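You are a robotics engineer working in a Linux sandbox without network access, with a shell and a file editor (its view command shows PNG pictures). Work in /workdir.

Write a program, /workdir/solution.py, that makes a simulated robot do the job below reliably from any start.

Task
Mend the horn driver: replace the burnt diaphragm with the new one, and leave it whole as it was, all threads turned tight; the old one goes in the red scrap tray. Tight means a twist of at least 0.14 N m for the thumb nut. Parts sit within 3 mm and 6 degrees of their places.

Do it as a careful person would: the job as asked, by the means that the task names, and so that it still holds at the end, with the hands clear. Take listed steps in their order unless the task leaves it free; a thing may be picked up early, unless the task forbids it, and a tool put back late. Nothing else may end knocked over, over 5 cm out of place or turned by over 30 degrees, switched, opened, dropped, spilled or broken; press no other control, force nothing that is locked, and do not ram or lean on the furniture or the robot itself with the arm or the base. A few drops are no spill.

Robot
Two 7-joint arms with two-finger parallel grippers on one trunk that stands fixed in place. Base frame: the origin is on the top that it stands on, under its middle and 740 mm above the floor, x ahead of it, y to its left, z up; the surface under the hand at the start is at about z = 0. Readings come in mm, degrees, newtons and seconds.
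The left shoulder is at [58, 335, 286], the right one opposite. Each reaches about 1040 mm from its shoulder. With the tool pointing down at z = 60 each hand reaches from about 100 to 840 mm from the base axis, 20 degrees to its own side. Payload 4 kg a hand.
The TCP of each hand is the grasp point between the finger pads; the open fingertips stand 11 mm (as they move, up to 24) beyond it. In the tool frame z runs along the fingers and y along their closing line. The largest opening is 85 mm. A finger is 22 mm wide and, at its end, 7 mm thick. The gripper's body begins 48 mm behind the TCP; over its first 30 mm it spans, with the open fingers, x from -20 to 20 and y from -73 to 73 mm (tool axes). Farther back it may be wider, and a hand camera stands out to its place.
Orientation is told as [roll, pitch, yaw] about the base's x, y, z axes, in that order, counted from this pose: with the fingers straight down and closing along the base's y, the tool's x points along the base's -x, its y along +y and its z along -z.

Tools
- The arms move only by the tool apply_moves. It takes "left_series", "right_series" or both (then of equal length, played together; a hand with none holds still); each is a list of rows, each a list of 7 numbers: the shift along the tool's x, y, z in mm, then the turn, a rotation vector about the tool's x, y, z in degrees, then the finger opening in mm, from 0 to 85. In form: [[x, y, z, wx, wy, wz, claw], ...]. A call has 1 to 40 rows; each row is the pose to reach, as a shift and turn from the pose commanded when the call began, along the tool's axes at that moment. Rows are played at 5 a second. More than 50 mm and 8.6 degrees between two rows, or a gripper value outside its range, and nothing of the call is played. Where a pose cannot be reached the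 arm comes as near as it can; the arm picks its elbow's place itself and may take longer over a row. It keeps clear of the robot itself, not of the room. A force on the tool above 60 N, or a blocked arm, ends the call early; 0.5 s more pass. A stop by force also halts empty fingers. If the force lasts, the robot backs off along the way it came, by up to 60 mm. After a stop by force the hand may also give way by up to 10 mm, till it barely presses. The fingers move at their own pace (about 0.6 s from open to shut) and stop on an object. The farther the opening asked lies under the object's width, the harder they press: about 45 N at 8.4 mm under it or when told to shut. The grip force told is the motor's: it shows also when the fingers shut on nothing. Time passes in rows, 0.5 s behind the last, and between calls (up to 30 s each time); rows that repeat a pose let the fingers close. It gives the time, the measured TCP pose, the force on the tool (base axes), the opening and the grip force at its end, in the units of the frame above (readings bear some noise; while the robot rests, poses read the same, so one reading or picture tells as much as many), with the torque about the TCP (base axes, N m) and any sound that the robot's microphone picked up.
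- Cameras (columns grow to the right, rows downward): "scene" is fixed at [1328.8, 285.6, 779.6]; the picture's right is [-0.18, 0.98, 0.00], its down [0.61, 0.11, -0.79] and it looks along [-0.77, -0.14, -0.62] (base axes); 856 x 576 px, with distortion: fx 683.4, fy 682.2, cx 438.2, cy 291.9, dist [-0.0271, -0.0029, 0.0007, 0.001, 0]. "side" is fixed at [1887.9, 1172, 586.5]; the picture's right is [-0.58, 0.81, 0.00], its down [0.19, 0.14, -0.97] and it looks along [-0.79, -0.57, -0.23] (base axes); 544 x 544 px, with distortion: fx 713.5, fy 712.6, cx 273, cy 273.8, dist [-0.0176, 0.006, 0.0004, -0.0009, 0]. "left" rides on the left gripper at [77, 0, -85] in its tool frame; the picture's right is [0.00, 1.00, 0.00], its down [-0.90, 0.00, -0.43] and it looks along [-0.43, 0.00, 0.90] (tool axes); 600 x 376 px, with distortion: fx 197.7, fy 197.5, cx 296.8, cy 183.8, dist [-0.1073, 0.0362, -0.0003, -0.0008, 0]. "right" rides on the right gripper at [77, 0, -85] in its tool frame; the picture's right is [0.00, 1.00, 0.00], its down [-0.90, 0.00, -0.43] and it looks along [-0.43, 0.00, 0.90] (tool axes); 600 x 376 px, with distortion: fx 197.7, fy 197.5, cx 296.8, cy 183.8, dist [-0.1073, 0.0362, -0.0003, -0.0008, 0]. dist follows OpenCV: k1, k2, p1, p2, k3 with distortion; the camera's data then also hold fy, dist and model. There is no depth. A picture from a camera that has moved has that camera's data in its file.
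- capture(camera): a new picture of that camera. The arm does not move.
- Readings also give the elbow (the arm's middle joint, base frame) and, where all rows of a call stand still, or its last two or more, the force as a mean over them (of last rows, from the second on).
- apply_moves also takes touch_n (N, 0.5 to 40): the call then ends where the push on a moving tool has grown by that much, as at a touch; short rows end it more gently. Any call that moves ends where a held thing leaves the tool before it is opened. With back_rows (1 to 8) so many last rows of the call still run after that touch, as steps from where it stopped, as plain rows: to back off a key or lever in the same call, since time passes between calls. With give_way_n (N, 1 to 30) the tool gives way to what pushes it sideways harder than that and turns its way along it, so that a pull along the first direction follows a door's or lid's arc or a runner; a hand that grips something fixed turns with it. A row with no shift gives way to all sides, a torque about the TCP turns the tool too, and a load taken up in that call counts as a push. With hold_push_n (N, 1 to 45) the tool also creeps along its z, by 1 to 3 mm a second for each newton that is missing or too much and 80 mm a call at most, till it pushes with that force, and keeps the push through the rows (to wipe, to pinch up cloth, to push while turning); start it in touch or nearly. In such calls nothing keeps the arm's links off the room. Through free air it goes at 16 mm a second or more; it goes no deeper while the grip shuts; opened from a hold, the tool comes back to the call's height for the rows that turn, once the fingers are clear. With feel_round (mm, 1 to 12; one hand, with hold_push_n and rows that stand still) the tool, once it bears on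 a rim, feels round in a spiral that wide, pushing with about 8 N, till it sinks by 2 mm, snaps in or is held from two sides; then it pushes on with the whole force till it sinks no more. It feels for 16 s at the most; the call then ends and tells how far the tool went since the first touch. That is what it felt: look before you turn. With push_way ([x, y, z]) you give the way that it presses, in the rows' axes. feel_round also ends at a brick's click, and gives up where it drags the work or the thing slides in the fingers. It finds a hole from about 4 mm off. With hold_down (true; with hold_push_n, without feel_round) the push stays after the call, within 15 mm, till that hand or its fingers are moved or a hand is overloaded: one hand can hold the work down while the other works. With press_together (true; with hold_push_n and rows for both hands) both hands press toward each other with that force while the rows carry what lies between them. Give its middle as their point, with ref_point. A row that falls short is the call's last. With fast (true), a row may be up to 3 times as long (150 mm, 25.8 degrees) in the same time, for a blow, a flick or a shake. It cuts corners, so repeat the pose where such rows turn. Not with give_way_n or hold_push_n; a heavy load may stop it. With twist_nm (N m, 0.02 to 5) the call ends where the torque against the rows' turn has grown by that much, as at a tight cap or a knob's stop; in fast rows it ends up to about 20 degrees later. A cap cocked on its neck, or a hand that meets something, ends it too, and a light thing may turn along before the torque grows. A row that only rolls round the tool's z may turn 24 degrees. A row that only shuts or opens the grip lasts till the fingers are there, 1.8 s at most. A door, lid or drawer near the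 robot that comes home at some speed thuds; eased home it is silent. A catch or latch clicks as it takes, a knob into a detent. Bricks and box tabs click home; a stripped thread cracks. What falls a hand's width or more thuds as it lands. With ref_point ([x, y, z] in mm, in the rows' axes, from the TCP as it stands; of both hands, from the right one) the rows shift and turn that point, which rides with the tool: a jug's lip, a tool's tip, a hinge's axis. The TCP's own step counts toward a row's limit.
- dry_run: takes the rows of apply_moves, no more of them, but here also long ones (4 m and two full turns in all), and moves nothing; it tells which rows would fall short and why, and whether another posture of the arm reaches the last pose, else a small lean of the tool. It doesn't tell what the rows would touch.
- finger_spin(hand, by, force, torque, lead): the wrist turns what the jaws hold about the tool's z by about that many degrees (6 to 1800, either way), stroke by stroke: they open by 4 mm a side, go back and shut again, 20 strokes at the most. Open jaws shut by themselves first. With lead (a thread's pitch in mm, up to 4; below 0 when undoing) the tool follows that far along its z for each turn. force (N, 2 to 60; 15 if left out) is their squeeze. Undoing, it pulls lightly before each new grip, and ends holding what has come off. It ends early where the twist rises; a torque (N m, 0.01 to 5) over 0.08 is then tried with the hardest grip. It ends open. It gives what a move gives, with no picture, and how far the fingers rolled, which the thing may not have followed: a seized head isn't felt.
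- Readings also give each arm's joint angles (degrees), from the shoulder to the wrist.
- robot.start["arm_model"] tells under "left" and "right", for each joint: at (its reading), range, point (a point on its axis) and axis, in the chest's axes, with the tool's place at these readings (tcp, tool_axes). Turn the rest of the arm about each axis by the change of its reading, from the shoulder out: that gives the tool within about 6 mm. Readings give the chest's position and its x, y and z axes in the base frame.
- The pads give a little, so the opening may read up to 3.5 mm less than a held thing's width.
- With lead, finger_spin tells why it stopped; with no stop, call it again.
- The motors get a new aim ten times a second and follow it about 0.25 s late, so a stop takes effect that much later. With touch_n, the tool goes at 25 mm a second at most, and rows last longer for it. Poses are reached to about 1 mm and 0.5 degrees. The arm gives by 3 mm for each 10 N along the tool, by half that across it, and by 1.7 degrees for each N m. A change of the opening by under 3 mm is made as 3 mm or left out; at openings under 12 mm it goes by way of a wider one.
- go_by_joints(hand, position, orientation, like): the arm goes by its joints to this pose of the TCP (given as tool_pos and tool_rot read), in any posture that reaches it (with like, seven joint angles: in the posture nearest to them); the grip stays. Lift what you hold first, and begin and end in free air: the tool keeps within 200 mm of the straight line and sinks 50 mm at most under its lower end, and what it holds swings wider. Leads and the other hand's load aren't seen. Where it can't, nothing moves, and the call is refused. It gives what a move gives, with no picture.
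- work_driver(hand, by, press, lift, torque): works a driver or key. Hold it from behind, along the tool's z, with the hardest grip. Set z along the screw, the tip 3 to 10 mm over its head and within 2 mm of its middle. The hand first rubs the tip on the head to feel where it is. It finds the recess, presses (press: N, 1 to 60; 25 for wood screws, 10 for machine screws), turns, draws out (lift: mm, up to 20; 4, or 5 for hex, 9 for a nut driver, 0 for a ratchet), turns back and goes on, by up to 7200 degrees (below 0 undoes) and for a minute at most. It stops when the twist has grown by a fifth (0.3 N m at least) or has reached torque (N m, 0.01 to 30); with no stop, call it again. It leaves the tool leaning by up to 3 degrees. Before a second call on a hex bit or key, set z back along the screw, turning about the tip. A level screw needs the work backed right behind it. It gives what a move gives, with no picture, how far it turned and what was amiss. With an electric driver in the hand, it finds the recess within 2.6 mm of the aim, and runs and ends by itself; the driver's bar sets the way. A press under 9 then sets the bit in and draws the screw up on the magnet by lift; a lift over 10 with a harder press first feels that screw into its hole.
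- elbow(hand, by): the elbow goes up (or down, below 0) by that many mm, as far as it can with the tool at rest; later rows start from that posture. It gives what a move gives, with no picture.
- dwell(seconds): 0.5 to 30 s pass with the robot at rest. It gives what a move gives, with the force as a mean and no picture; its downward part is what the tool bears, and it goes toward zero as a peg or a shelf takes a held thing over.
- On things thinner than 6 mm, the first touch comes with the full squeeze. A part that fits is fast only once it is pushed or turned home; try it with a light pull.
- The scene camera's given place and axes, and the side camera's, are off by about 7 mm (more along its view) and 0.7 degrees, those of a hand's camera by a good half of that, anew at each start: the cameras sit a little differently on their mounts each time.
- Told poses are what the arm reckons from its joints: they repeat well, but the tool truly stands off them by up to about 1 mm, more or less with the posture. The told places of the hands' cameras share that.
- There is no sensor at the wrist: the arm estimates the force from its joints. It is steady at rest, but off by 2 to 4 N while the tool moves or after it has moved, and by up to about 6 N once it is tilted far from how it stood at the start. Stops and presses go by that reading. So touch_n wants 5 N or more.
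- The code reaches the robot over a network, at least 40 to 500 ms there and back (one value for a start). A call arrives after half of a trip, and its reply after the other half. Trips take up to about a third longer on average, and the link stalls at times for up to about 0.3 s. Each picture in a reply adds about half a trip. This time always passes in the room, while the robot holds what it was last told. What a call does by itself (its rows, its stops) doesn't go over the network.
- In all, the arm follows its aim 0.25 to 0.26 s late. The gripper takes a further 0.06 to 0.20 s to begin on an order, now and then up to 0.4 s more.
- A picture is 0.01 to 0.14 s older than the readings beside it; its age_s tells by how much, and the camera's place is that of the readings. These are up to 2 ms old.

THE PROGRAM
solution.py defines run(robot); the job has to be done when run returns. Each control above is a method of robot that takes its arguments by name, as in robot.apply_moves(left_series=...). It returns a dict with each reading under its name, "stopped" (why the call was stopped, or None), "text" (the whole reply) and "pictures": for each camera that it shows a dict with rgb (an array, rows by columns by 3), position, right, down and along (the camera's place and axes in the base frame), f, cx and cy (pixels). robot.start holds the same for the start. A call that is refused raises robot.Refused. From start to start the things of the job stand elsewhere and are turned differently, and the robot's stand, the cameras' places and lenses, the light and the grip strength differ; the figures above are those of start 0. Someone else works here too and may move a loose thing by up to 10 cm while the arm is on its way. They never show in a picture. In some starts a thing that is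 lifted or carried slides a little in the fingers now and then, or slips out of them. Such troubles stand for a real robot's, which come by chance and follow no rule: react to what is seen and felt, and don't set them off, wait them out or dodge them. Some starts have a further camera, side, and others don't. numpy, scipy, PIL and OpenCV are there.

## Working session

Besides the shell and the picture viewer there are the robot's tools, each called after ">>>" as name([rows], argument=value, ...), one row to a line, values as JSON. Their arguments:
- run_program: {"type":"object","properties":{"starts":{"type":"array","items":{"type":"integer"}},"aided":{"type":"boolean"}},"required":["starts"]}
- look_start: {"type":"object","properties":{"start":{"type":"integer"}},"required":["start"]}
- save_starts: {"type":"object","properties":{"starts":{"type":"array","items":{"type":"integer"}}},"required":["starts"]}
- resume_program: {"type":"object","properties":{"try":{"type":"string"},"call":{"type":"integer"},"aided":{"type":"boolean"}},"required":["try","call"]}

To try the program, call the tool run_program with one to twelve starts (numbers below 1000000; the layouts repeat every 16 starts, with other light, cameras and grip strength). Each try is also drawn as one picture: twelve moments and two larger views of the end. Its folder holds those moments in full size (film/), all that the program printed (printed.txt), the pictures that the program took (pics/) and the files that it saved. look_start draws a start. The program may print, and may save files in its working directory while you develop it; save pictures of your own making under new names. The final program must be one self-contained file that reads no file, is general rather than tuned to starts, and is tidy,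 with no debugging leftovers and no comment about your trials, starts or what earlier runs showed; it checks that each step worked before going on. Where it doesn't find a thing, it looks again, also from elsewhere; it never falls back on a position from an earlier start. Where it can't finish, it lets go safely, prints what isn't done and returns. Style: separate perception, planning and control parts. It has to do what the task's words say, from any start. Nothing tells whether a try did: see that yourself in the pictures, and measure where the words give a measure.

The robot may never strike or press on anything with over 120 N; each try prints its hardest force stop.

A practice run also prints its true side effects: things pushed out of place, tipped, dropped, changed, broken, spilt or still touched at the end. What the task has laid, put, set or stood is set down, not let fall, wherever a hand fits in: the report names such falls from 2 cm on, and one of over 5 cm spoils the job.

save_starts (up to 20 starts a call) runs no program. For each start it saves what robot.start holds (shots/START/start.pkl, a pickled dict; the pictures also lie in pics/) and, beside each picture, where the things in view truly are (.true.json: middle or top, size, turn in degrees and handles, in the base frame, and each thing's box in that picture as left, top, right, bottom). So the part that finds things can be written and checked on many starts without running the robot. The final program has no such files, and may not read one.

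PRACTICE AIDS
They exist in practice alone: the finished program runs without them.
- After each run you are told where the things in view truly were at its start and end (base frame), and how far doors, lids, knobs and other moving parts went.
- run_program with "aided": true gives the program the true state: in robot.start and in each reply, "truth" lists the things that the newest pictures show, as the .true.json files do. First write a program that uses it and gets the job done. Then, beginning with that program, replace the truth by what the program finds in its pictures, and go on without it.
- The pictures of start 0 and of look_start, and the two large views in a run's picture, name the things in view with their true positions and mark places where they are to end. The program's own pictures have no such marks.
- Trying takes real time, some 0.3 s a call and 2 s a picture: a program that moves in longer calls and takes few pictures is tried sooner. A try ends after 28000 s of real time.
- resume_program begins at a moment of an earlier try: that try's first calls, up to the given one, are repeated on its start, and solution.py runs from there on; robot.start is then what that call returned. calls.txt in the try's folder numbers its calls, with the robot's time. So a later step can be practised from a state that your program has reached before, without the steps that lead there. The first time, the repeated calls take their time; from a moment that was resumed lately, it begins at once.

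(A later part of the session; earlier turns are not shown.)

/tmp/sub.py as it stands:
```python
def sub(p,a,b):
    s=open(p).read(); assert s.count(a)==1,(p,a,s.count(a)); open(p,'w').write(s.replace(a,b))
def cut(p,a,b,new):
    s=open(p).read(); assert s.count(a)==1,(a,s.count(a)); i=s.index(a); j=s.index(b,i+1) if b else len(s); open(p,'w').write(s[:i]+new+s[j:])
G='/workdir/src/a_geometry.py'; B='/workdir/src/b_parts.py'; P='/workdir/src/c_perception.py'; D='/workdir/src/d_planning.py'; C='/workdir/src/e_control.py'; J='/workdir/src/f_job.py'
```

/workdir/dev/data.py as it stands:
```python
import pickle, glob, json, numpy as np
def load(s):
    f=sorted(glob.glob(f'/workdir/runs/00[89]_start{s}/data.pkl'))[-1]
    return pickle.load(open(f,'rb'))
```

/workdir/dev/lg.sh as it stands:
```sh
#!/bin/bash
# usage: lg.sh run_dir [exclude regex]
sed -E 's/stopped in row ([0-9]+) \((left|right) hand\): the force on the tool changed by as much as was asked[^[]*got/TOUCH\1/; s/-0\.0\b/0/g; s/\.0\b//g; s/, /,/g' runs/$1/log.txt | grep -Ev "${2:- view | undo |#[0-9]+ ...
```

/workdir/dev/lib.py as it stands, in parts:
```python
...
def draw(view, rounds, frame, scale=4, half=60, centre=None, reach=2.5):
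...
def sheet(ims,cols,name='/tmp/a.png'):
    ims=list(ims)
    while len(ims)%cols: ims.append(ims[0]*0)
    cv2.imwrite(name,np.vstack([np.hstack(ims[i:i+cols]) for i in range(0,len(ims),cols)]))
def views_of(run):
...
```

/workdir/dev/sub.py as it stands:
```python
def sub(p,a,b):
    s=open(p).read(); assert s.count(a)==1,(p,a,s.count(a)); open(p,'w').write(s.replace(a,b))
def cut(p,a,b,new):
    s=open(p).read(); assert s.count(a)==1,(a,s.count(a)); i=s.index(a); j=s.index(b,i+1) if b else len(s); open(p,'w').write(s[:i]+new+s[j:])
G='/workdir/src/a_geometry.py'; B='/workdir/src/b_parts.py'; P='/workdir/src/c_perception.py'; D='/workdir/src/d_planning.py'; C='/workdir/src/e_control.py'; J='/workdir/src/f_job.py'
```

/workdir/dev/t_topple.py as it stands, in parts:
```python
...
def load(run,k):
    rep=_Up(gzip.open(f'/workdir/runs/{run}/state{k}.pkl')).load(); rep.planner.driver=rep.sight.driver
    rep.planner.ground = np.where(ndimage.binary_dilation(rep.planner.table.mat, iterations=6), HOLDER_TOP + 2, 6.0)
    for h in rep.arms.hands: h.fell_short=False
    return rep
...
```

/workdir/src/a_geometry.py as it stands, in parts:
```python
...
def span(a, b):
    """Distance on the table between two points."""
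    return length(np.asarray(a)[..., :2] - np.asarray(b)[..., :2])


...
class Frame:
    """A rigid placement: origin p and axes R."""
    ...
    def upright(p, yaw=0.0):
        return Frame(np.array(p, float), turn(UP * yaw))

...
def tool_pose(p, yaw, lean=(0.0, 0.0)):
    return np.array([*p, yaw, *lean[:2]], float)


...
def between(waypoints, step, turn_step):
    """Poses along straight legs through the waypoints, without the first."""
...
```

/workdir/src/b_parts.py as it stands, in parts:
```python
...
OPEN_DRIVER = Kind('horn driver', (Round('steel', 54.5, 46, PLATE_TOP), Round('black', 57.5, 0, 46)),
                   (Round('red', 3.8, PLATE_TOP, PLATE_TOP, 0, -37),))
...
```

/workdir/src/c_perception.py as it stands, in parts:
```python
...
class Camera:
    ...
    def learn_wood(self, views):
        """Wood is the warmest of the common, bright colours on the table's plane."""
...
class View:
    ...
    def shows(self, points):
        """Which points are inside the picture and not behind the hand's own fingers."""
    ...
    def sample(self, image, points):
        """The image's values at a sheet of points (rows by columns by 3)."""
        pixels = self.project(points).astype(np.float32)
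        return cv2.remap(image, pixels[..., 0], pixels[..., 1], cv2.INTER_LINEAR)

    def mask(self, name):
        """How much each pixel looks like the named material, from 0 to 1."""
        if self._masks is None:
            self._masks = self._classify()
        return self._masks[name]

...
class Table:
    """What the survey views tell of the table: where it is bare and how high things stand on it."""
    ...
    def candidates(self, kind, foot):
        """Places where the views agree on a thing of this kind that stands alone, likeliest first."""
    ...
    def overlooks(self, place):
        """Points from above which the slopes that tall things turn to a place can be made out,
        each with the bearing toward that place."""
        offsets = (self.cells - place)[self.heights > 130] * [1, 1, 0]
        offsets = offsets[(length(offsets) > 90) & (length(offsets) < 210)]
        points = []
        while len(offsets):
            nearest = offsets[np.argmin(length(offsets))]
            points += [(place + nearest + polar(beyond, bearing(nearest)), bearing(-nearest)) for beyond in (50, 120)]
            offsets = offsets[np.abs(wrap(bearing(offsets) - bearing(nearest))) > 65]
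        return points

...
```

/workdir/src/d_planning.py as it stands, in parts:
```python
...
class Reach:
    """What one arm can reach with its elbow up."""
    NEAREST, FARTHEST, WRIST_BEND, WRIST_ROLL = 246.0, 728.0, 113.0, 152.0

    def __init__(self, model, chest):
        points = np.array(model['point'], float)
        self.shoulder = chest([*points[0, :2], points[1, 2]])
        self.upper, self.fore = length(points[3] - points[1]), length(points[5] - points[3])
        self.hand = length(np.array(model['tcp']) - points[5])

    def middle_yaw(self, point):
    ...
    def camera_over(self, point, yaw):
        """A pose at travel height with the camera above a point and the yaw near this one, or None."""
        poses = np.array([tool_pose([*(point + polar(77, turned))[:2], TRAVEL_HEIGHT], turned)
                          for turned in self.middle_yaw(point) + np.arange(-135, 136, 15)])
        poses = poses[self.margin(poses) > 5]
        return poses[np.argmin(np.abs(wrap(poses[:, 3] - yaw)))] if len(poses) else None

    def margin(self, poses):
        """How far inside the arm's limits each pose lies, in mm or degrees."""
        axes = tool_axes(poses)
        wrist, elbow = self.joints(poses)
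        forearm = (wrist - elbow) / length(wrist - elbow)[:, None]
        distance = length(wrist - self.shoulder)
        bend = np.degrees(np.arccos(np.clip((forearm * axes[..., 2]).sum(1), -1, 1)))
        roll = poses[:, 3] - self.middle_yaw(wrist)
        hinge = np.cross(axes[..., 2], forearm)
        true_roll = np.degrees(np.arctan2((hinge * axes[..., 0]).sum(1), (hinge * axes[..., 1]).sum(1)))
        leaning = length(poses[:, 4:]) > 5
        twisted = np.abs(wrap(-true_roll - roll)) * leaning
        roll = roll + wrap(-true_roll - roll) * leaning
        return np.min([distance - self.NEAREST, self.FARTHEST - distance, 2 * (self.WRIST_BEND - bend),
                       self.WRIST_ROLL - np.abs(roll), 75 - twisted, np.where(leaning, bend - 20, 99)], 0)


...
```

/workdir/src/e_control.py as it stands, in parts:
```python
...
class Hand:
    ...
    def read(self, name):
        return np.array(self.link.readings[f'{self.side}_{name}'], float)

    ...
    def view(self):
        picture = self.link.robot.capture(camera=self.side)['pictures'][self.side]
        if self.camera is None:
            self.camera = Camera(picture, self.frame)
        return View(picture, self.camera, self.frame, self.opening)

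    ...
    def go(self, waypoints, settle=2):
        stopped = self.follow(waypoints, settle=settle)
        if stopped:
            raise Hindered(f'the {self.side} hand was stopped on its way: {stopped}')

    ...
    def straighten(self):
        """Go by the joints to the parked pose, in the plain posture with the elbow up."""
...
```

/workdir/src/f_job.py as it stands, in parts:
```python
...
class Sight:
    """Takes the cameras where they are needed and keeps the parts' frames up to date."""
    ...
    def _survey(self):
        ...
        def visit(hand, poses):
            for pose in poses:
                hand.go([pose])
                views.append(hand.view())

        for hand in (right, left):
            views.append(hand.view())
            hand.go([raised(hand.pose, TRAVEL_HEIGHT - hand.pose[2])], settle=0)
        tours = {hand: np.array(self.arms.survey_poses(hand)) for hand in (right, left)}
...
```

>>> run_program(starts=[118,119,120,121,122,123,124,125,126,127])

```text
start 118: the program ran to its end; ended at 1162 s after 414 calls; force stops 0; side effects: none; picture: runs/030_start118/film.png
truly, at the start (base frame, mm): horn driver middle [361.0, 171.0, 34.0], turned -178.0 degrees; new diaphragm middle [736.0, -409.0, 27.0], turned -3.0 degrees; driver back cover middle [361.0, 171.0, 62.0], turned -178.0 degrees; thumb nut middle [363.0, 129.0, 71.0], turned -178.0 degrees; thumb nut middle [396.0, 194.0, 71.0], turned -178.0 degrees; thumb nut middle [324.0, 191.0, 71.0], turned -178.0 degrees; red scrap tray top [703.0, -222.0, 15.0], turned 52.0 degrees; horn driver leaflet middle [642.0, -29.0, 133.0], turned 1.0 degrees; teal tour t-shirt middle [684.0, 299.0, 41.0], its own corners (two of the hem, then the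 upper outer ends) [[640.0, 163.0, 2.0], [666.0, 299.0, 1.0], [761.0, 213.0, 3.0], [605.0, 229.0, 1.0]], the middle of its top edge [693.0, 438.0, 9.0], 13% lying open
truly, at the end (base frame, mm): horn driver middle [361.0, 172.0, 34.0], turned -177.0 degrees; new diaphragm middle [360.0, 173.0, 59.0], turned -177.0 degrees; driver back cover middle [360.0, 173.0, 61.0], turned -177.0 degrees; thumb nut middle [362.0, 130.0, 71.0], turned -95.0 degrees; thumb nut middle [396.0, 195.0, 71.0], turned -162.0 degrees; thumb nut middle [323.0, 192.0, 71.0], turned 104.0 degrees; burnt diaphragm middle [704.0, -221.0, 23.0], turned -173.0 degrees; red scrap tray top [703.0, -222.0, 15.0], turned 52.0 degrees
the new diaphragm slipped out of the fingers; trying again
The horn driver is mended.
t 1162.4

start 119: the program ran to its end; ended at 1142 s after 424 calls; force stops 0; side effects: none; picture: runs/030_start119/film.png
truly, at the start (base frame, mm): horn driver middle [364.0, 369.0, 34.0], turned -141.0 degrees; new diaphragm middle [718.0, -222.0, 27.0], turned 7.0 degrees; driver back cover middle [364.0, 369.0, 62.0], turned -141.0 degrees; thumb nut middle [390.0, 337.0, 71.0], turned -141.0 degrees; thumb nut middle [379.0, 409.0, 71.0], turned -141.0 degrees; thumb nut middle [322.0, 363.0, 71.0], turned -141.0 degrees; red scrap tray top [654.0, -52.0, 15.0], turned -77.0 degrees; horn driver leaflet middle [574.0, 147.0, 133.0], turned -4.0 degrees; teal tour t-shirt middle [734.0, 449.0, 41.0], its own corners (two of the hem, then the upper outer ends) [[690.0, 313.0, 2.0], [716.0, 449.0, 1.0], [811.0, 363.0, 3.0], [655.0, 379.0, 1.0]], the middle of its top edge [743.0, 588.0, 9.0], 13% lying open; scrap tray middle [654.0, -52.0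, 24.0], turned -77.0 degrees; horn driver work board middle [552.0, -181.0, 10.0], turned 7.0 degrees
truly, at the end (base frame, mm): horn driver middle [363.0, 368.0, 34.0], turned -142.0 degrees; new diaphragm middle [363.0, 368.0, 59.0], turned -143.0 degrees; driver back cover middle [364.0, 368.0, 61.0], turned -142.0 degrees; thumb nut middle [389.0, 335.0, 71.0], turned -74.0 degrees; thumb nut middle [379.0, 407.0, 71.0], turned 3.0 degrees; thumb nut middle [322.0, 362.0, 71.0], turned -48.0 degrees; burnt diaphragm middle [655.0, -53.0, 23.0], turned 57.0 degrees; red scrap tray top [654.0, -52.0, 15.0], turned -77.0 degrees
The horn driver is mended.
t 1141.5

start 120: the program ran to its end; ended at 1174 s after 401 calls; force stops 0; side effects: none; picture: runs/030_start120/film.png
truly, at the start (base frame, mm): horn driver middle [437.0, 284.0, 34.0], turned 107.0 degrees; new diaphragm middle [766.0, -359.0, 27.0], turned -7.0 degrees; driver back cover middle [437.0, 284.0, 62.0], turned 107.0 degrees; thumb nut middle [397.0, 271.0, 71.0], turned 107.0 degrees; thumb nut middle [468.0, 255.0, 71.0], turned 107.0 degrees; thumb nut middle [447.0, 325.0, 71.0], turned 107.0 degrees; red scrap tray top [739.0, -197.0, 15.0], turned 73.0 degrees; horn driver leaflet middle [614.0, 64.0, 133.0], turned -4.0 degrees
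truly, at the end (base frame, mm): horn driver middle [436.0, 284.0, 34.0], turned 109.0 degrees; new diaphragm middle [436.0, 284.0, 59.0], turned 108.0 degrees; driver back cover middle [436.0, 284.0, 61.0], turned 109.0 degrees; thumb nut middle [396.0, 270.0, 71.0], turned -167.0 degrees; thumb nut middle [468.0, 256.0, 71.0], turned 147.0 degrees; thumb nut middle [444.0, 325.0, 71.0], turned -120.0 degrees; burnt diaphragm middle [739.0, -197.0, 23.0], turned -137.0 degrees; red scrap tray top [739.0, -197.0, 15.0], turned 73.0 degrees
The horn driver is mended.
t 1173.5

start 121: the program ran to its end; ended at 1262 s after 377 calls; force stops 0; side effects: none; picture: runs/030_start121/film.png
truly, at the start (base frame, mm): horn driver middle [286.0, 172.0, 34.0], turned -157.0 degrees; new diaphragm middle [680.0, -410.0, 27.0], turned -3.0 degrees; driver back cover middle [286.0, 172.0, 62.0], turned -157.0 degrees; thumb nut middle [302.0, 134.0, 71.0], turned -157.0 degrees; thumb nut middle [311.0, 206.0, 71.0], turned -157.0 degrees; thumb nut middle [244.0, 177.0, 71.0], turned -157.0 degrees; red scrap tray top [715.0, -226.0, 15.0], turned -139.0 degrees; horn driver leaflet middle [630.0, 11.0, 133.0], turned 7.0 degrees; teal tour t-shirt middle [684.0, 299.0, 41.0], its own corners (two of the hem, then the upper outer ends) [[640.0, 163.0, 2.0], [666.0, 299.0, 1.0], [761.0, 213.0, 3.0], [605.0, 229.0, 1.0]], the middle of its top edge [693.0, 438.0, 9.0], 13% lying open
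truly, at the end (base frame, mm): horn driver middle [286.0, 173.0, 34.0], turned -157.0 degrees; new diaphragm middle [286.0, 173.0, 59.0], turned -156.0 degrees; driver back cover middle [286.0, 174.0, 61.0], turned -156.0 degrees; thumb nut middle [302.0, 135.0, 71.0], turned -87.0 degrees; thumb nut middle [311.0, 207.0, 71.0], turned 17.0 degrees; thumb nut middle [244.0, 178.0, 71.0], turned -56.0 degrees; burnt diaphragm middle [717.0, -226.0, 23.0], turned -153.0 degrees; red scrap tray top [715.0, -226.0, 15.0], turned -139.0 degrees
The horn driver is mended.
t 1261.3

start 122: the program ran to its end; ended at 1188 s after 379 calls; force stops 0; side effects: none; picture: runs/030_start122/film.png
truly, at the start (base frame, mm): horn driver middle [265.0, 325.0, 34.0], turned 153.0 degrees; new diaphragm middle [693.0, -412.0, 27.0], turned -2.0 degrees; driver back cover middle [265.0, 325.0, 62.0], turned 153.0 degrees; thumb nut middle [246.0, 288.0, 71.0], turned 153.0 degrees; thumb nut middle [306.0, 328.0, 71.0], turned 153.0 degrees; thumb nut middle [241.0, 360.0, 71.0], turned 153.0 degrees; red scrap tray top [742.0, -291.0, 15.0], turned -41.0 degrees; horn driver leaflet middle [665.0, -43.0, 133.0], turned 8.0 degrees
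truly, at the end (base frame, mm): horn driver middle [264.0, 325.0, 34.0], turned 153.0 degrees; new diaphragm middle [264.0, 326.0, 59.0], turned 153.0 degrees; driver back cover middle [264.0, 326.0, 61.0], turned 153.0 degrees; thumb nut middle [245.0, 288.0, 71.0], turned -89.0 degrees; thumb nut middle [306.0, 328.0, 71.0], turned -100.0 degrees; thumb nut middle [241.0, 360.0, 71.0], turned -60.0 degrees; burnt diaphragm middle [743.0, -291.0, 23.0], turned 93.0 degrees; red scrap tray top [743.0, -291.0, 15.0], turned -41.0 degrees
the new diaphragm has shifted in the fingers; trying again
The horn driver is mended.
t 1187.6

start 123: the program ran to its end; ended at 1185 s after 426 calls; force stops 0; side effects: none; picture: runs/030_start123/film.png
truly, at the start (base frame, mm): horn driver middle [497.0, 366.0, 34.0], turned -169.0 degrees; new diaphragm middle [803.0, -250.0, 27.0], turned -1.0 degrees; driver back cover middle [497.0, 366.0, 62.0], turned -169.0 degrees; thumb nut middle [505.0, 325.0, 71.0], turned -169.0 degrees; thumb nut middle [529.0, 393.0, 71.0], turned -169.0 degrees; thumb nut middle [457.0, 380.0, 71.0], turned -169.0 degrees; red scrap tray top [737.0, -83.0, 15.0], turned -77.0 degrees; horn driver leaflet middle [586.0, 129.0, 133.0], turned 5.0 degrees; teal tour t-shirt middle [734.0, 449.0, 41.0], its own corners (two of the hem, then the upper outer ends) [[690.0, 313.0, 2.0], [716.0, 449.0, 1.0], [811.0, 363.0, 3.0], [655.0, 379.0, 1.0]], the middle of its top edge [743.0, 588.0, 9.0], 13% lying open
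truly, at the end (base frame, mm): horn driver middle [497.0, 365.0, 34.0], turned -169.0 degrees; new diaphragm middle [497.0, 365.0, 59.0], turned -169.0 degrees; driver back cover middle [497.0, 365.0, 61.0], turned -169.0 degrees; thumb nut middle [505.0, 324.0, 71.0], turned -80.0 degrees; thumb nut middle [528.0, 393.0, 71.0], turned -7.0 degrees; thumb nut middle [457.0, 379.0, 71.0], turned -57.0 degrees; burnt diaphragm middle [737.0, -84.0, 23.0], turned 177.0 degrees; red scrap tray top [737.0, -83.0, 15.0], turned -77.0 degrees
the thumb nut 2 is caught; trying again
the views of the burnt diaphragm do not agree; trying again
The horn driver is mended.
t 1185.1

start 124: the program ran to its end; ended at 44 s after 23 calls; force stops 0; side effects: none; picture: runs/030_start124/film.png
truly, at the start (base frame, mm): horn driver middle [220.0, 518.0, 34.0], turned -166.0 degrees; new diaphragm middle [681.0, -272.0, 27.0], turned 1.0 degrees; driver back cover middle [220.0, 518.0, 62.0], turned -166.0 degrees; thumb nut middle [230.0, 477.0, 71.0], turned -166.0 degrees; thumb nut middle [251.0, 547.0, 71.0], turned -166.0 degrees; thumb nut middle [180.0, 530.0, 71.0], turned -166.0 degrees; red scrap tray top [645.0, -148.0, 15.0], turned 149.0 degrees; horn driver leaflet middle [481.0, 141.0, 133.0], turned 8.0 degrees; horn driver work board middle [520.0, -214.0, 10.0], turned 1.0 degrees; scrap tray middle [645.0, -148.0, 24.0], turned 149.0 degrees
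truly, at the end (base frame, mm): horn driver middle [220.0, 518.0, 34.0], turned -166.0 degrees; new diaphragm middle [681.0, -272.0, 27.0], turned 1.0 degrees; driver back cover middle [220.0, 518.0, 62.0], turned -166.0 degrees; thumb nut middle [230.0, 477.0, 71.0], turned -166.0 degrees; thumb nut middle [251.0, 547.0, 71.0], turned -166.0 degrees; thumb nut middle [180.0, 530.0, 71.0], turned -166.0 degrees; red scrap tray top [645.0, -148.0, 15.0], turned 149.0 degrees; horn driver leaflet middle [481.0, 141.0, 133.0], turned 8.0 degrees
Nothing is done: the left hand was stopped on its way: stopped in row 7 (left hand): the arm was blocked (arm near the robot's body); the commanded pose is now the measured one.
t 44.0

start 125: the program ran to its end; ended at 1282 s after 492 calls; force stops 0; side effects: none; picture: runs/030_start125/film.png
truly, at the start (base frame, mm): horn driver middle [421.0, 351.0, 34.0], turned 122.0 degrees; new diaphragm middle [691.0, -216.0, 27.0], turned -1.0 degrees; driver back cover middle [421.0, 351.0, 62.0], turned 122.0 degrees; thumb nut middle [385.0, 329.0, 71.0], turned 122.0 degrees; thumb nut middle [458.0, 331.0, 71.0], turned 122.0 degrees; thumb nut middle [419.0, 393.0, 71.0], turned 122.0 degrees; red scrap tray top [813.0, -107.0, 15.0], turned -1.0 degrees; horn driver leaflet middle [515.0, 139.0, 133.0], turned -5.0 degrees; teal tour t-shirt middle [634.0, 449.0, 41.0], its own corners (two of the hem, then the upper outer ends) [[590.0, 313.0, 2.0], [616.0, 449.0, 1.0], [711.0, 363.0, 3.0], [555.0, 379.0, 1.0]], the middle of its top edge [643.0, 588.0, 9.0], 13% lying open; horn driver work board middle [532.0, -154.0, 10.0], turned -1.0 degrees
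truly, at the end (base frame, mm): horn driver middle [420.0, 349.0, 34.0], turned 122.0 degrees; new diaphragm middle [421.0, 349.0, 59.0], turned 121.0 degrees; driver back cover middle [421.0, 349.0, 61.0], turned 122.0 degrees; thumb nut middle [385.0, 327.0, 71.0], turned 148.0 degrees; thumb nut middle [457.0, 330.0, 71.0], turned 160.0 degrees; thumb nut middle [419.0, 391.0, 71.0], turned -7.0 degrees; burnt diaphragm middle [813.0, -108.0, 23.0], turned -92.0 degrees; red scrap tray top [813.0, -107.0, 15.0], turned -1.0 degrees
the thumb nut 2 slipped out of the fingers; trying again
the horn driver cannot be made out; trying again
The horn driver is mended.
t 1281.6

start 126: the program ran to its end; ended at 1244 s after 490 calls; force stops 0; side effects: none; picture: runs/030_start126/film.png
truly, at the start (base frame, mm): horn driver middle [463.0, 270.0, 34.0], turned -127.0 degrees; new diaphragm middle [798.0, -512.0, 27.0], turned -3.0 degrees; driver back cover middle [463.0, 270.0, 62.0], turned -127.0 degrees; thumb nut middle [496.0, 245.0, 71.0], turned -127.0 degrees; thumb nut middle [468.0, 312.0, 71.0], turned -127.0 degrees; thumb nut middle [424.0, 254.0, 71.0], turned -127.0 degrees; red scrap tray top [706.0, -334.0, 15.0], turned -78.0 degrees; horn driver leaflet middle [627.0, -60.0, 133.0], turned -3.0 degrees
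truly, at the end (base frame, mm): horn driver middle [462.0, 269.0, 34.0], turned -128.0 degrees; new diaphragm middle [463.0, 270.0, 59.0], turned -127.0 degrees; driver back cover middle [462.0, 269.0, 61.0], turned -128.0 degrees; thumb nut middle [495.0, 244.0, 71.0], turned -4.0 degrees; thumb nut middle [468.0, 311.0, 71.0], turned -162.0 degrees; thumb nut middle [423.0, 253.0, 71.0], turned -47.0 degrees; burnt diaphragm middle [707.0, -335.0, 23.0], turned -154.0 degrees; red scrap tray top [706.0, -334.0, 15.0], turned -78.0 degrees
the cover slipped out of the fingers; trying again
the thumb nut 2 slipped out of the fingers; trying again
The horn driver is mended.
t 1244.2

start 127: the program ran to its end; ended at 1242 s after 414 calls; force stops 0; side effects: none; picture: runs/030_start127/film.png
truly, at the start (base frame, mm): horn driver middle [405.0, 415.0, 34.0], turned 149.0 degrees; new diaphragm middle [710.0, -243.0, 27.0], turned -5.0 degrees; driver back cover middle [405.0, 415.0, 62.0], turned 149.0 degrees; thumb nut middle [383.0, 379.0, 71.0], turned 149.0 degrees; thumb nut middle [447.0, 415.0, 71.0], turned 149.0 degrees; thumb nut middle [384.0, 452.0, 71.0], turned 149.0 degrees; red scrap tray top [747.0, -96.0, 15.0], turned -42.0 degrees; horn driver leaflet middle [594.0, 146.0, 133.0], turned 4.0 degrees; horn driver work board middle [556.0, -169.0, 10.0], turned -5.0 degrees; teal tour t-shirt middle [734.0, 449.0, 41.0], its own corners (two of the hem, then the upper outer ends) [[690.0, 313.0, 2.0], [716.0, 449.0, 1.0], [811.0, 363.0, 3.0], [655.0, 379.0, 1.0]], the middle of its top edge [743.0, 588.0, 9.0], 13% lying open
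truly, at the end (base frame, mm): horn driver middle [404.0, 415.0, 34.0], turned 151.0 degrees; new diaphragm middle [404.0, 415.0, 59.0], turned 150.0 degrees; driver back cover middle [405.0, 414.0, 61.0], turned 152.0 degrees; thumb nut middle [384.0, 378.0, 71.0], turned -98.0 degrees; thumb nut middle [446.0, 415.0, 71.0], turned -129.0 degrees; thumb nut middle [383.0, 451.0, 71.0], turned 20.0 degrees; burnt diaphragm middle [747.0, -96.0, 23.0], turned -177.0 degrees; red scrap tray top [747.0, -96.0, 15.0], turned -42.0 degrees
The horn driver is mended.
t 1241.9
```

```bash
cd /workdir; cat runs/030_start124/log.txt | cut -c1-250; cat runs/030_start124/calls.txt | tail -8 | cut -c1-300; cat dev/lq.sh; for r in runs/030_*; do echo $r; grep -E "seated|TROUBLE" $r/log.txt | cut -c1-220; done
```

```text
    0.0    #1 view 0 right [376.0, 19.0, 319.0, 0.0] j3 0.0 
    1.4    #3 view 1 left [173.0, 661.0, 317.0, 0.0] j3 26.0 
    6.1    #6 view 2 left [300.0, 620.0, 380.0, -90.0] j3 13.0 
    8.1    #8 view 3 right [330.0, -60.0, 380.0, -10.0] j3 0.0 
   11.5    #10 view 4 right [540.0, -81.0, 380.0, -90.0] j3 19.0 
   14.1    #12 view 5 right [580.0, -330.0, 380.0, -90.0] j3 21.0 
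   19.9    #14 view 6 right [621.0, -329.0, 380.0, -270.0] j3 56.0 
   23.4    #16 view 7 right [350.0, -420.0, 380.0, -180.0] j3 42.0 
   27.0    #18 view 8 left [441.0, 380.0, 380.0, -180.0] j3 -10.0 
   30.8    #20 view 9 left [560.0, 170.0, 381.0, -270.0] j3 -32.0 
   33.3    #22 view 10 left [299.0, 131.0, 379.0, -300.0] j3 -43.0 
   44.0    #23 apply_moves stopped in row 7 (left hand): the arm was blocked (arm near the robot's body); the commanded pose is now the measured one stops so far: 1 | stopped in row 7 (left hand): the arm was blocked (arm near the robot's body); the 
16 23.5 s capture
17 27.0 s apply_moves
18 27.1 s capture
19 30.8 s apply_moves
20 30.9 s capture
21 33.3 s apply_moves
22 33.4 s capture
23 44.0 s apply_moves
#!/bin/bash
bash dev/lg.sh $1 "undo|sink|turner|view|TOUCH| touch | bare |tighten|pull|state|elbow|measure|shows nut${2:+|$2}" 250 | sed -E 's/np.float64//g; s/(\.[0-9])[0-9]\b/\1/g' | cut -c1-${3:-130}
runs/030_start118
  531.7 TROUBLE the new diaphragm slipped out of the fingers 
  622.5 seated [-0.27, 0.93, 1.37] 0.4 1.12 1.0
runs/030_start119
  614.9 seated [0.05, 0.02, 0.47] 0.48 -0.56 0.99
runs/030_start120
  609.9 seated [0.12, 0.31, 1.8] 0.64 -1.29 1.0
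runs/030_start121
  684.2 seated [-0.18, -0.39, 0.44] 0.06 -0.49 0.98
runs/030_start122
  575.7 TROUBLE the new diaphragm has shifted in the fingers 
  632.1 seated [-0.32, 1.0, -0.13] 0.64 -0.73 1.0
runs/030_start123
  314.3 TROUBLE the thumb nut 2 is caught 
  523.8 TROUBLE the views of the burnt diaphragm do not agree 
  658.0 seated [0.64, -0.74, 0.84] 0.41 -0.76 0.81
runs/030_start124
runs/030_start125
  321.2 TROUBLE the thumb nut 2 slipped out of the fingers 
  681.8 TROUBLE the horn driver cannot be made out 
  716.6 seated [0.81, 0.64, 0.5] 0.2 -0.97 1.0
runs/030_start126
  617.7 seated [0.5, -0.36, 0.54] 0.04 -0.11 1.0
  629.9 TROUBLE the cover slipped out of the fingers 
  888.2 TROUBLE the thumb nut 2 slipped out of the fingers 
runs/030_start127
  673.4 seated [-0.34, 0.1, 0.21] 0.52 -0.1 0.98
```

```bash
cd /workdir && cat > /tmp/t2.py <<'EOF'
exec(open('/workdir/dev/lib.py').read())
V=views_of('030_start124')
cams={}
for v in V:
    v.camera=cams.setdefault(v.side,v.camera)
for s,c in cams.items(): c.learn_wood([v for v in V if v.side==s])
T=Table(V)
st=pickle.load(open('/workdir/shots/0/start.pkl','rb'))
chest=Frame(np.array(st['chest position'],float),np.array(st['chest axes'],float).T)
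R=Reach(st['arm_model']['left'],chest)
place=T.candidates(*Sight.SOUGHT[0])[0]; print(place)
last=tool_pose((300,130,380),-300)
for o in T.overlooks(place):
    p=R.camera_over(*o); print(o,p)
    if p is not None:
        b=between([last,p],45,8.2); print(np.round(R.margin(b))); last=p
im=np.uint8(np.clip(T.heights,0,255))[::-1,::-1]
cv2.imwrite('/tmp/a.png',cv2.resize(im,None,fx=2,fy=2,interpolation=cv2.INTER_NEAREST))
EOF
python3 /tmp/t2.py
```

```text
[215. 520.   0.]
(array([ 40.88408748, 333.44723659,   0.        ]), np.float64(46.97493401088198)) None
(array([ -6.87819004, 282.27336781,   0.        ]), np.float64(46.97493401088198)) [  55.87438897  326.89526633  380.         -324.58425315    0.
    0.        ]
[51. 49. 44. 37. 29. 19.  8.]
```

View /workdir/runs/030_start124/film.png

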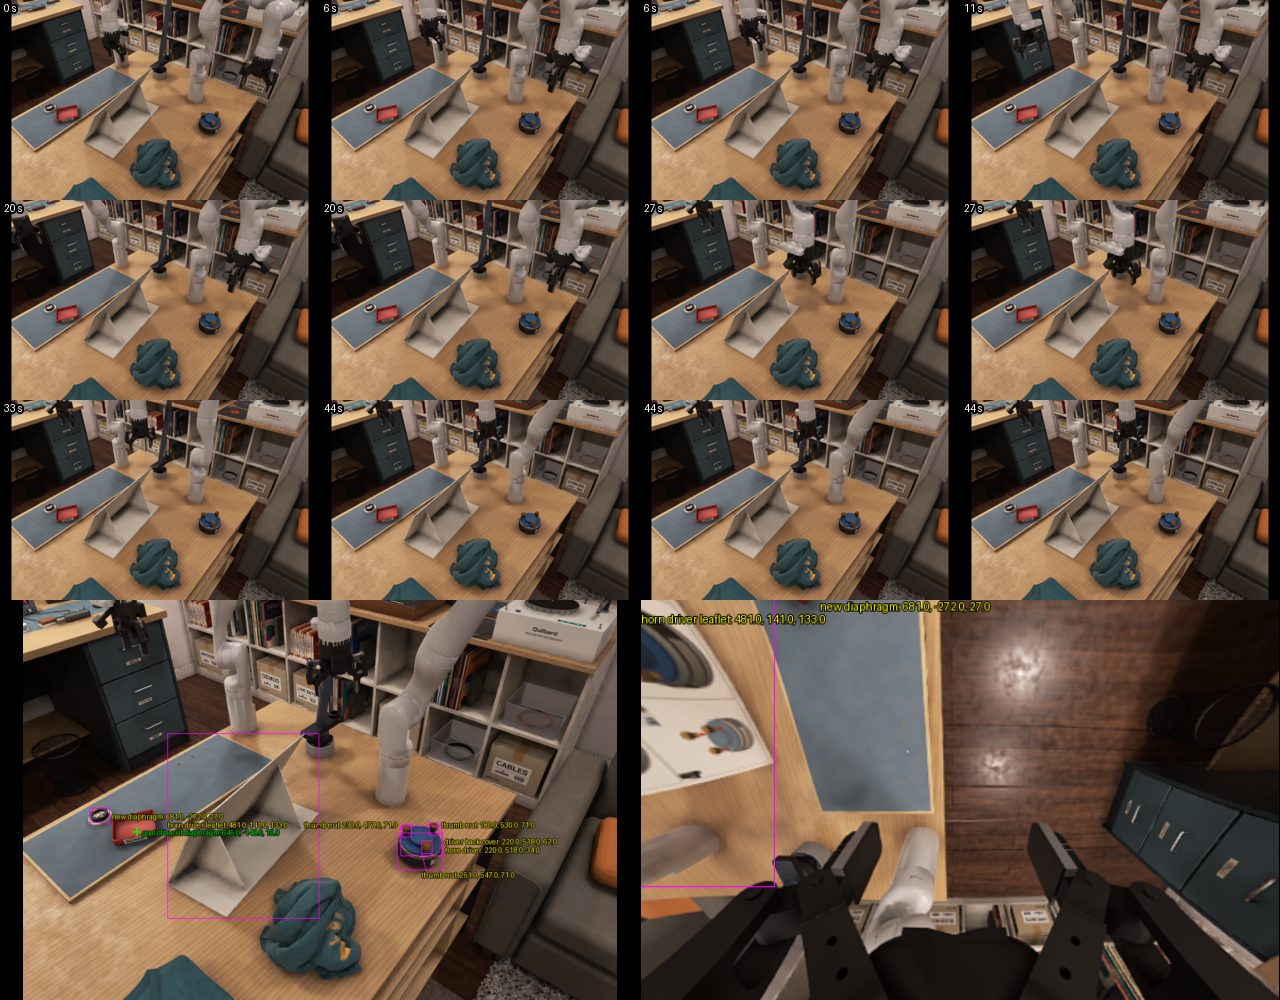

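```bash
cd /workdir && python3 - <<'EOF'
exec(open('/workdir/dev/sub.py').read())
sub(D,"NEAREST, FARTHEST, WRIST_BEND, WRIST_ROLL = 246.0, 728.0, 113.0, 152.0","NEAREST, FARTHEST, OFF_BODY, WRIST_BEND, WRIST_ROLL = 246.0, 728.0, 170.0, 113.0, 152.0")
sub(D,"""        return np.min([distance - self.NEAREST, self.FARTHEST - distance, 2 * (self.WRIST_BEND - bend),
""","""        off_body = np.minimum(span(wrist, self.shoulder), span(wrist, (0, 0))) - self.OFF_BODY
        return np.min([distance - self.NEAREST, self.FARTHEST - distance, off_body, 2 * (self.WRIST_BEND - bend),
""")
sub(P,"""        offsets = (self.cells - place)[self.heights > 130] * [1, 1, 0]
""","""        clear_of_robot = self.cells[..., 0] > 160
        offsets = (self.cells - place)[(self.heights > 130) & clear_of_robot] * [1, 1, 0]
""")
sub(J,"""                hand.go([pose])
                views.append(hand.view())
""","""                try:
                    hand.go([pose])
                except Hindered:
                    hand.straighten()
                views.append(hand.view())
""")
EOF
python3 /tmp/t2.py; grep -n -B22 -A22 "TROUBLE" runs/030_start123/log.txt | grep -vE "undo|state" | cut -c1-200
```

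```text
[215. 520.   0.]
67-  204.0 turner thumb nut 2 [('right', -39.0, 11.0, -inf), ('left', -263.0, -73.0, 32.0)]
68-  211.4    #84 view 22 left [504.0, 411.0, 119.0, -280.0] j3 -38.0 
69-  211.4 measure horn driver [496.9, 366.05, 0.0] -49.45 0.75 -49.31 0.89
70-  211.4 shows nut 0.05
71-  216.3 sink [0.2, 0.64, -0.0]
72-  218.3 grasp thumb nut 2 21.9 38.4
84-  302.9    #109 apply_moves stopped in row 3 (left hand): the force on the tool changed by as much as was asked; the commanded pose now lies on the row's line, as far along as the tool got stopped 
85-  302.9 pull stopped in row 3 (left hand): the force on the tool changed by as much as was asked; the commanded pose now lies on the row's line, as far along as the tool got 0.1 [-2.4, 0.8, 0.2]
87-  313.1 pull None 4.9 [-0.8, 1.4, -0.4]
88-  314.3    #114 apply_moves stopped in row 2 (left hand): the force on the tool changed by as much as was asked; the commanded pose now lies on the row's line, as far along as the tool got stopped 
89:  314.3 TROUBLE the thumb nut 2 is caught 
90-  318.2    #117 view 23 left [583.0, 499.0, 110.0, -67.0] j3 78.0 
91-  318.2 held thumb nut [0.0, 0.12, 41.0] [2.13, -0.36, 0.79] [0.0, -0.21, -0.0] 1.0
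92-  318.2 held thumb nut [0.0, 0.12, 41.0] [0.87, -0.32, 2.57] [-0.0, -0.99, -0.0] 1.0
93-  318.2 bare [560.0, 550.0, -0.0] 0.0
94-  323.8    #120 apply_moves stopped in row 9 (left hand): the force on the tool changed by as much as was asked; the commanded pose now lies on the row's line, as far along as the tool got stopped 
95-  323.8 touch stopped in row 9 (left hand): the force on the tool changed by as much as was asked; the commanded pose now lies on the row's line, as far along as the tool got 4.7 [0.1, 1.3, 1.0]
96-  325.1    #121 apply_moves stopped in row 4 (left hand): the force on the tool changed by as much as was asked; the commanded pose now lies on the row's line, as far along as the tool got stopped 
97-  325.1 touch stopped in row 4 (left hand): the force on the tool changed by as much as was asked; the commanded pose now lies on the row's line, as far along as the tool got 4.7 [-0.1, 1.0, 1.2]
98-  325.1 down thumb nut 2 4.7 [-0.1, 1.0, 1.2]
99-  327.7 STEP take off thumb nut 3
101-  327.7 turner thumb nut 3 [('right', -44.0, 6.0, -inf), ('left', -271.0, -81.0, 32.0)]
102-  335.8    #125 view 24 left [498.0, 411.0, 119.0, -270.0] j3 35.0 
103-  335.8 measure horn driver [496.56, 365.59, 0.0] -48.8 0.8 -48.45 0.93
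104-  335.8 shows nut 0.0
105-  340.2 sink [-0.38, 0.39, 0.0]
106-  342.1 grasp thumb nut 3 21.6 38.2
--
150-  480.4 move burnt diaphragm left 77.04 False [496.09, 364.98, 78.5, -139.55, 0.0, 0.0] 4.0
151-  484.7 sink [0.19, -0.02, -0.0]
152-  486.1 grasp burnt diaphragm 49.5 34.9
153-  492.6    #184 view 29 left [240.0, 99.0, 109.0, -120.0] j3 21.0 
154-  492.6 held diaphragm [0.12, -0.01, 26.8] [0.04, -0.08, -0.43] [-0.0, -0.14, -0.08] 0.91
155-  492.6 held diaphragm [0.12, -0.01, 26.8] [-0.02, -0.07, -0.35] [-0.0, -0.49, -0.39] 0.89
156-  492.6 bare [275.0, 160.0, 0.0] 0.0
157-  498.4    #187 apply_moves stopped in row 10 (left hand): the force on the tool changed by as much as was asked; the commanded pose now lies on the row's line, as far along as the tool got stoppe
158-  498.4 touch stopped in row 10 (left hand): the force on the tool changed by as much as was asked; the commanded pose now lies on the row's line, as far along as the tool got 0.63 [0.0, 0.9, 1.3]
159-  498.4 down burnt diaphragm 0.63 [0.0, 0.9, 1.3]
160-  501.1 move burnt diaphragm right 1067.15 True [274.97, 159.7, 26.5, -120.0, -0.0, 0.0] 4.0
161-  506.4 elbow [102.28, 403.98, 697.89] [173.0, 374.1, 689.1]
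162-  511.8    #193 view 30 right [238.0, 184.0, 160.0, -214.0] j3 -39.0 
163-  511.8 measure diaphragm [272.46, 154.98, -8.92] -150.18 0.73 -152.0 0.95
164-  513.8    #195 view 31 right [235.0, 180.0, 66.0, -214.0] j3 -36.0 
165-  513.8 unmeasured diaphragm [263.96, 178.48, -0.0] 0.01 None
166-  517.9    #197 view 32 right [255.0, 114.0, 65.0, -113.0] j3 -58.0 
167-  517.9 unmeasured diaphragm [278.96, 178.48, -0.0] 0.04 None
168-  521.9    #199 view 33 right [307.0, 105.0, 65.0, -14.0] j3 -74.0 
169-  521.9 unmeasured diaphragm [278.96, 146.48, -0.0] 0.02 None
170-  523.8    #201 view 34 right [272.0, 156.0, 65.0, -14.0] j3 -73.0 
171-  523.8 unmeasured diaphragm [287.96, 135.48, -0.0] 0.07 None
172:  523.8 TROUBLE the views of the burnt diaphragm do not agree 
173-  526.6 move burnt diaphragm right 101.37 True [272.46, 154.98, 26.5, -15.0, 0.0, 0.0] 4.0
174-  528.3    #205 view 35 right [307.0, 106.0, 160.0, -14.0] j3 -81.0 
175-  528.3 measure diaphragm [183.57, 142.28, -8.0] -149.82 0.72 -142.0 0.95
176-  530.4    #207 view 36 right [227.0, 131.0, 65.0, -14.0] j3 -74.0 
177-  530.4 measure diaphragm [184.75, 141.85, -8.4] -150.0 0.7 -150.82 0.86
178-  534.5    #209 view 37 right [167.0, 101.0, 65.0, -113.0] j3 -58.0 
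179-  534.5 measure diaphragm [187.76, 132.6, -8.15] -149.05 0.59 -141.0 0.89
180-  538.6    #211 view 38 right [150.0, 158.0, 64.0, -214.0] j3 -33.0 
181-  538.6 measure diaphragm [177.61, 131.45, -8.43] -149.73 0.75 -145.05 0.95
182-  540.2    #213 view 39 right [178.0, 131.0, 65.0, -214.0] j3 -34.0 
183-  540.2 measure diaphragm [177.44, 131.72, -8.92] -149.78 0.72 -144.73 0.96
184-  540.2 calibrate [2.56, -6.47, -7.58, -0.05, -0.56, -0.02, -0.07, 0.11, -0.13, 0.1] [0.95, 0.91, 0.91, 0.95, 0.96]
185-  546.9    #215 view 40 right [230.0, 123.0, 87.0, -15.0] j3 -76.0 
186-  546.9 spot burnt diaphragm [180.66, 137.59, -1.0] 0.75
187-  548.8    #217 view 41 right [181.0, 138.0, 60.0, -15.0] j3 -74.0 
188-  548.8 disc diaphragm -0.0 [181.71, 135.82, 0.36] -149.41 0.56 [-150.72, -148.72] 0.96
189-  548.8 shine 55.81 51.26
190-  548.8 move burnt diaphragm right 101.39 True [181.82, 135.83, 26.5, -14.8, 0.0, 0.0] 4.0
191-  553.0 sink [0.12, -0.27, -0.0]
192-  554.7 grasp burnt diaphragm 50.1 38.4
193-  562.1    #223 view 42 right [733.0, -156.0, 136.0, -54.0] j3 -71.0 
194-  562.1 held diaphragm [-0.11, -0.01, 27.3] [-0.55, 0.11, -0.0] [-0.0, -0.06, -0.29] 0.89
```

```bash
cd /workdir && grep -n -B32 -A32 "cannot be made" runs/030_start125/log.txt | grep -vE "undo|state" | cut -c1-200
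```

```text
229-  642.1    #260 view 47 left [255.0, 203.0, 87.0, -332.0] j3 -31.0 
230-  642.1 spot new diaphragm [228.43, 145.43, -1.0] 0.69
231-  644.0    #262 view 48 left [228.0, 146.0, 61.0, -330.0] j3 -21.0 
232-  644.0 disc diaphragm 0.0 [230.46, 144.48, -0.27] 119.95 1.83 [113.0, 113.0] 0.96
233-  644.0 shine 249.75 68.34
234-  644.0 move new diaphragm left 1069.01 True [230.34, 144.34, 26.5, -330.66, 0.0, 0.0] 4.0
235-  648.2 sink [-0.36, 0.14, 0.0]
236-  650.1 grasp new diaphragm 50.0 39.4
237-  656.9    #268 view 49 left [461.0, 393.0, 120.0, -312.0] j3 -16.0 
238-  656.9 held diaphragm [0.24, -0.02, 26.4] [-0.6, -0.02, -0.88] [-0.0, -0.2, -6.66] 0.71
239-  656.9 held diaphragm [0.24, -0.02, 26.4] [-0.91, -0.06, -0.6] [-0.0, -2.17, -6.95] 0.72
240-  656.9 measure horn driver [420.39, 348.86, 0.0] 122.72 0.95 120.97 0.59
241-  661.2 sink [-0.51, 0.16, 0.0]
242-  663.3 sink [0.39, -0.24, 0.0]
243-  667.6    #273 apply_moves stopped in row 9 (left hand): the force on the tool changed by as much as was asked; the commanded pose now lies on the row's line, as far along as the tool got stopped
244-  667.6 touch stopped in row 9 (left hand): the force on the tool changed by as much as was asked; the commanded pose now lies on the row's line, as far along as the tool got 0.18 [-0.3, 1.1, 1.1]
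245-  667.6 fit new diaphragm [0.16, -0.48, 0.18] [-0.3, 1.1, 1.1]
246-  672.3    #277 view 50 left [450.0, 382.0, 120.0, -312.0] j3 -16.0 
247-  672.3 unmeasured horn driver [421.64, 350.11, 0.0] 0.96 None
248-  672.3 unmeasured horn driver [421.64, 350.11, 0.0] 0.96 None
249-  674.4    #279 view 51 left [439.0, 390.0, 181.0, -294.0] j3 -14.0 
250-  674.4 unmeasured horn driver [421.64, 350.11, 0.0] 0.97 None
251-  674.4 unmeasured horn driver [421.64, 350.11, 0.0] 0.97 None
252-  676.9    #281 view 52 left [408.0, 392.0, 240.0, -254.0] j3 -7.0 
253-  676.9 unmeasured horn driver [421.64, 350.11, 0.0] 0.97 None
254-  676.9 unmeasured horn driver [421.64, 350.11, 0.0] 0.97 None
255-  679.3    #283 view 53 left [383.0, 375.0, 300.0, -214.0] j3 -4.0 
256-  679.3 unmeasured horn driver [419.64, 350.11, 0.0] 0.96 None
257-  679.3 unmeasured horn driver [419.64, 350.11, 0.0] 0.96 None
258-  681.8    #285 view 54 left [376.0, 344.0, 360.0, -174.0] j3 -5.0 
259-  681.8 unmeasured horn driver [421.64, 348.11, 0.0] 0.97 None
260-  681.8 unmeasured horn driver [421.64, 348.11, 0.0] 0.97 None
261:  681.8 TROUBLE the horn driver cannot be made out 
262-  681.8 move new diaphragm left 102.47 True [420.39, 348.86, 78.5, -147.28, 0.0, 0.0] 4.0
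263-  684.3    #287 view 55 left [378.0, 323.0, 139.0, -147.0] j3 -4.0 
264-  684.3 spot new diaphragm [419.89, 348.36, 51.0] 0.75
265-  686.2    #289 view 56 left [420.0, 349.0, 112.0, -147.0] j3 -3.0 
266-  686.2 disc diaphragm 52.0 [419.62, 348.78, 52.44] 123.72 1.78 [126.72, 122.72] 0.77
267-  686.2 shine 255.74 63.25
268-  686.2 move new diaphragm left 102.99 True [419.78, 348.74, 78.94, -147.28, 0.0, 0.0] 4.0
269-  690.6 sink [0.08, 0.24, -0.0]
270-  692.5 grasp new diaphragm 50.0 39.0
271-  696.2    #295 view 57 left [369.0, 317.0, 120.0, -147.0] j3 -3.0 
272-  696.2 held diaphragm [-0.1, 0.03, 26.86] [-0.88, 0.03, 0.27] [0.0, -0.3, -0.17] 0.95
273-  696.2 held diaphragm [-0.1, 0.03, 26.86] [-1.49, -0.02, 1.09] [-0.0, -2.31, -0.17] 1.0
274-  696.2 measure horn driver [419.95, 348.92, 0.0] 122.32 0.97 123.72 0.68
275-  700.4 sink [0.06, 0.55, -0.0]
276-  702.4 sink [-0.54, 0.05, -0.0]
277-  707.0    #300 apply_moves stopped in row 9 (left hand): the force on the tool changed by as much as was asked; the commanded pose now lies on the row's line, as far along as the tool got stopped
278-  707.0 touch stopped in row 9 (left hand): the force on the tool changed by as much as was asked; the commanded pose now lies on the row's line, as far along as the tool got 0.15 [0.0, 1.4, 1.0]
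279-  707.0 fit new diaphragm [0.66, -0.3, 0.15] [0.0, 1.4, 1.0]
280-  711.3    #304 view 58 left [382.0, 325.0, 120.0, -148.0] j3 -2.0 
281-  711.3 measure horn driver [420.22, 348.57, 0.0] 122.87 0.97 121.32 0.75
282-  713.0    #306 view 59 left [420.0, 348.0, 120.0, -148.0] j3 -2.0 
283-  716.6    #308 view 60 left [420.0, 349.0, 120.0, -237.0] j3 -25.0 
284-  716.6 seated [0.81, 0.64, 0.5] 0.2 -0.97 1.0
285-  716.6 STEP fit the cover
287-  716.6 move cover left 102.43 True [350.26, 505.0, 28.0, -210.0, 0.0, 0.0] 4.0
288-  719.3    #310 view 61 left [307.0, 530.0, 94.0, -210.0] j3 -16.0 
289-  719.3 spot cover [351.66, 504.4, 0.0] 0.92
290-  721.2    #312 view 62 left [352.0, 504.0, 68.0, -210.0] j3 -14.0 
291-  721.2 disc cover -0.0 [350.34, 505.52, -0.17] -0.12 0.48 [0.0, 0.0] 1.0
292-  721.2 move cover left 102.97 True [350.37, 505.46, 28.0, -210.05, 0.0, 0.0] 4.0
293-  725.6 sink [0.17, -0.14, -0.0]
```

```bash
cd /workdir && cat > /tmp/t3.py <<'EOF'
exec(open('/workdir/dev/lib.py').read())
V=views_of('030_start125')
f=Frame.upright([420.39,348.86,0],122.72)
ims=[draw(V[k],OPEN_DRIVER.shape,f,scale=2,half=110,centre=f([0,0,52])) for k in (49,50,51,52,53,58)]
sheet(ims,3)
for k in (49,50,51,52,53,54,58):
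    v=V[k]; p=f(np.array([[[0,-37,52]]],float)); print(k, v.sample(v.rgb,p), v.sample(v.mask('red'),p), v.shows(p))
EOF
python3 /tmp/t3.py
```

```text
49 [[[138.4082    26.875     25.466797]]] [[1.]] [[ True]]
50 [[[237.43555 129.21875 126.4375 ]]] [[0.13470116]] [[ True]]
51 [[[215.68945 106.05469 104.39844]]] [[0.19775383]] [[ True]]
52 [[[205.58984 102.52344 102.64453]]] [[0.14512703]] [[ True]]
53 [[[207.65723 111.5332  112.0957 ]]] [[0.]] [[ True]]
54 [[[200.8418  121.1543  120.99805]]] [[0.]] [[ True]]
58 [[[215.11328  70.09375  68.11328]]] [[1.]] [[ True]]
```

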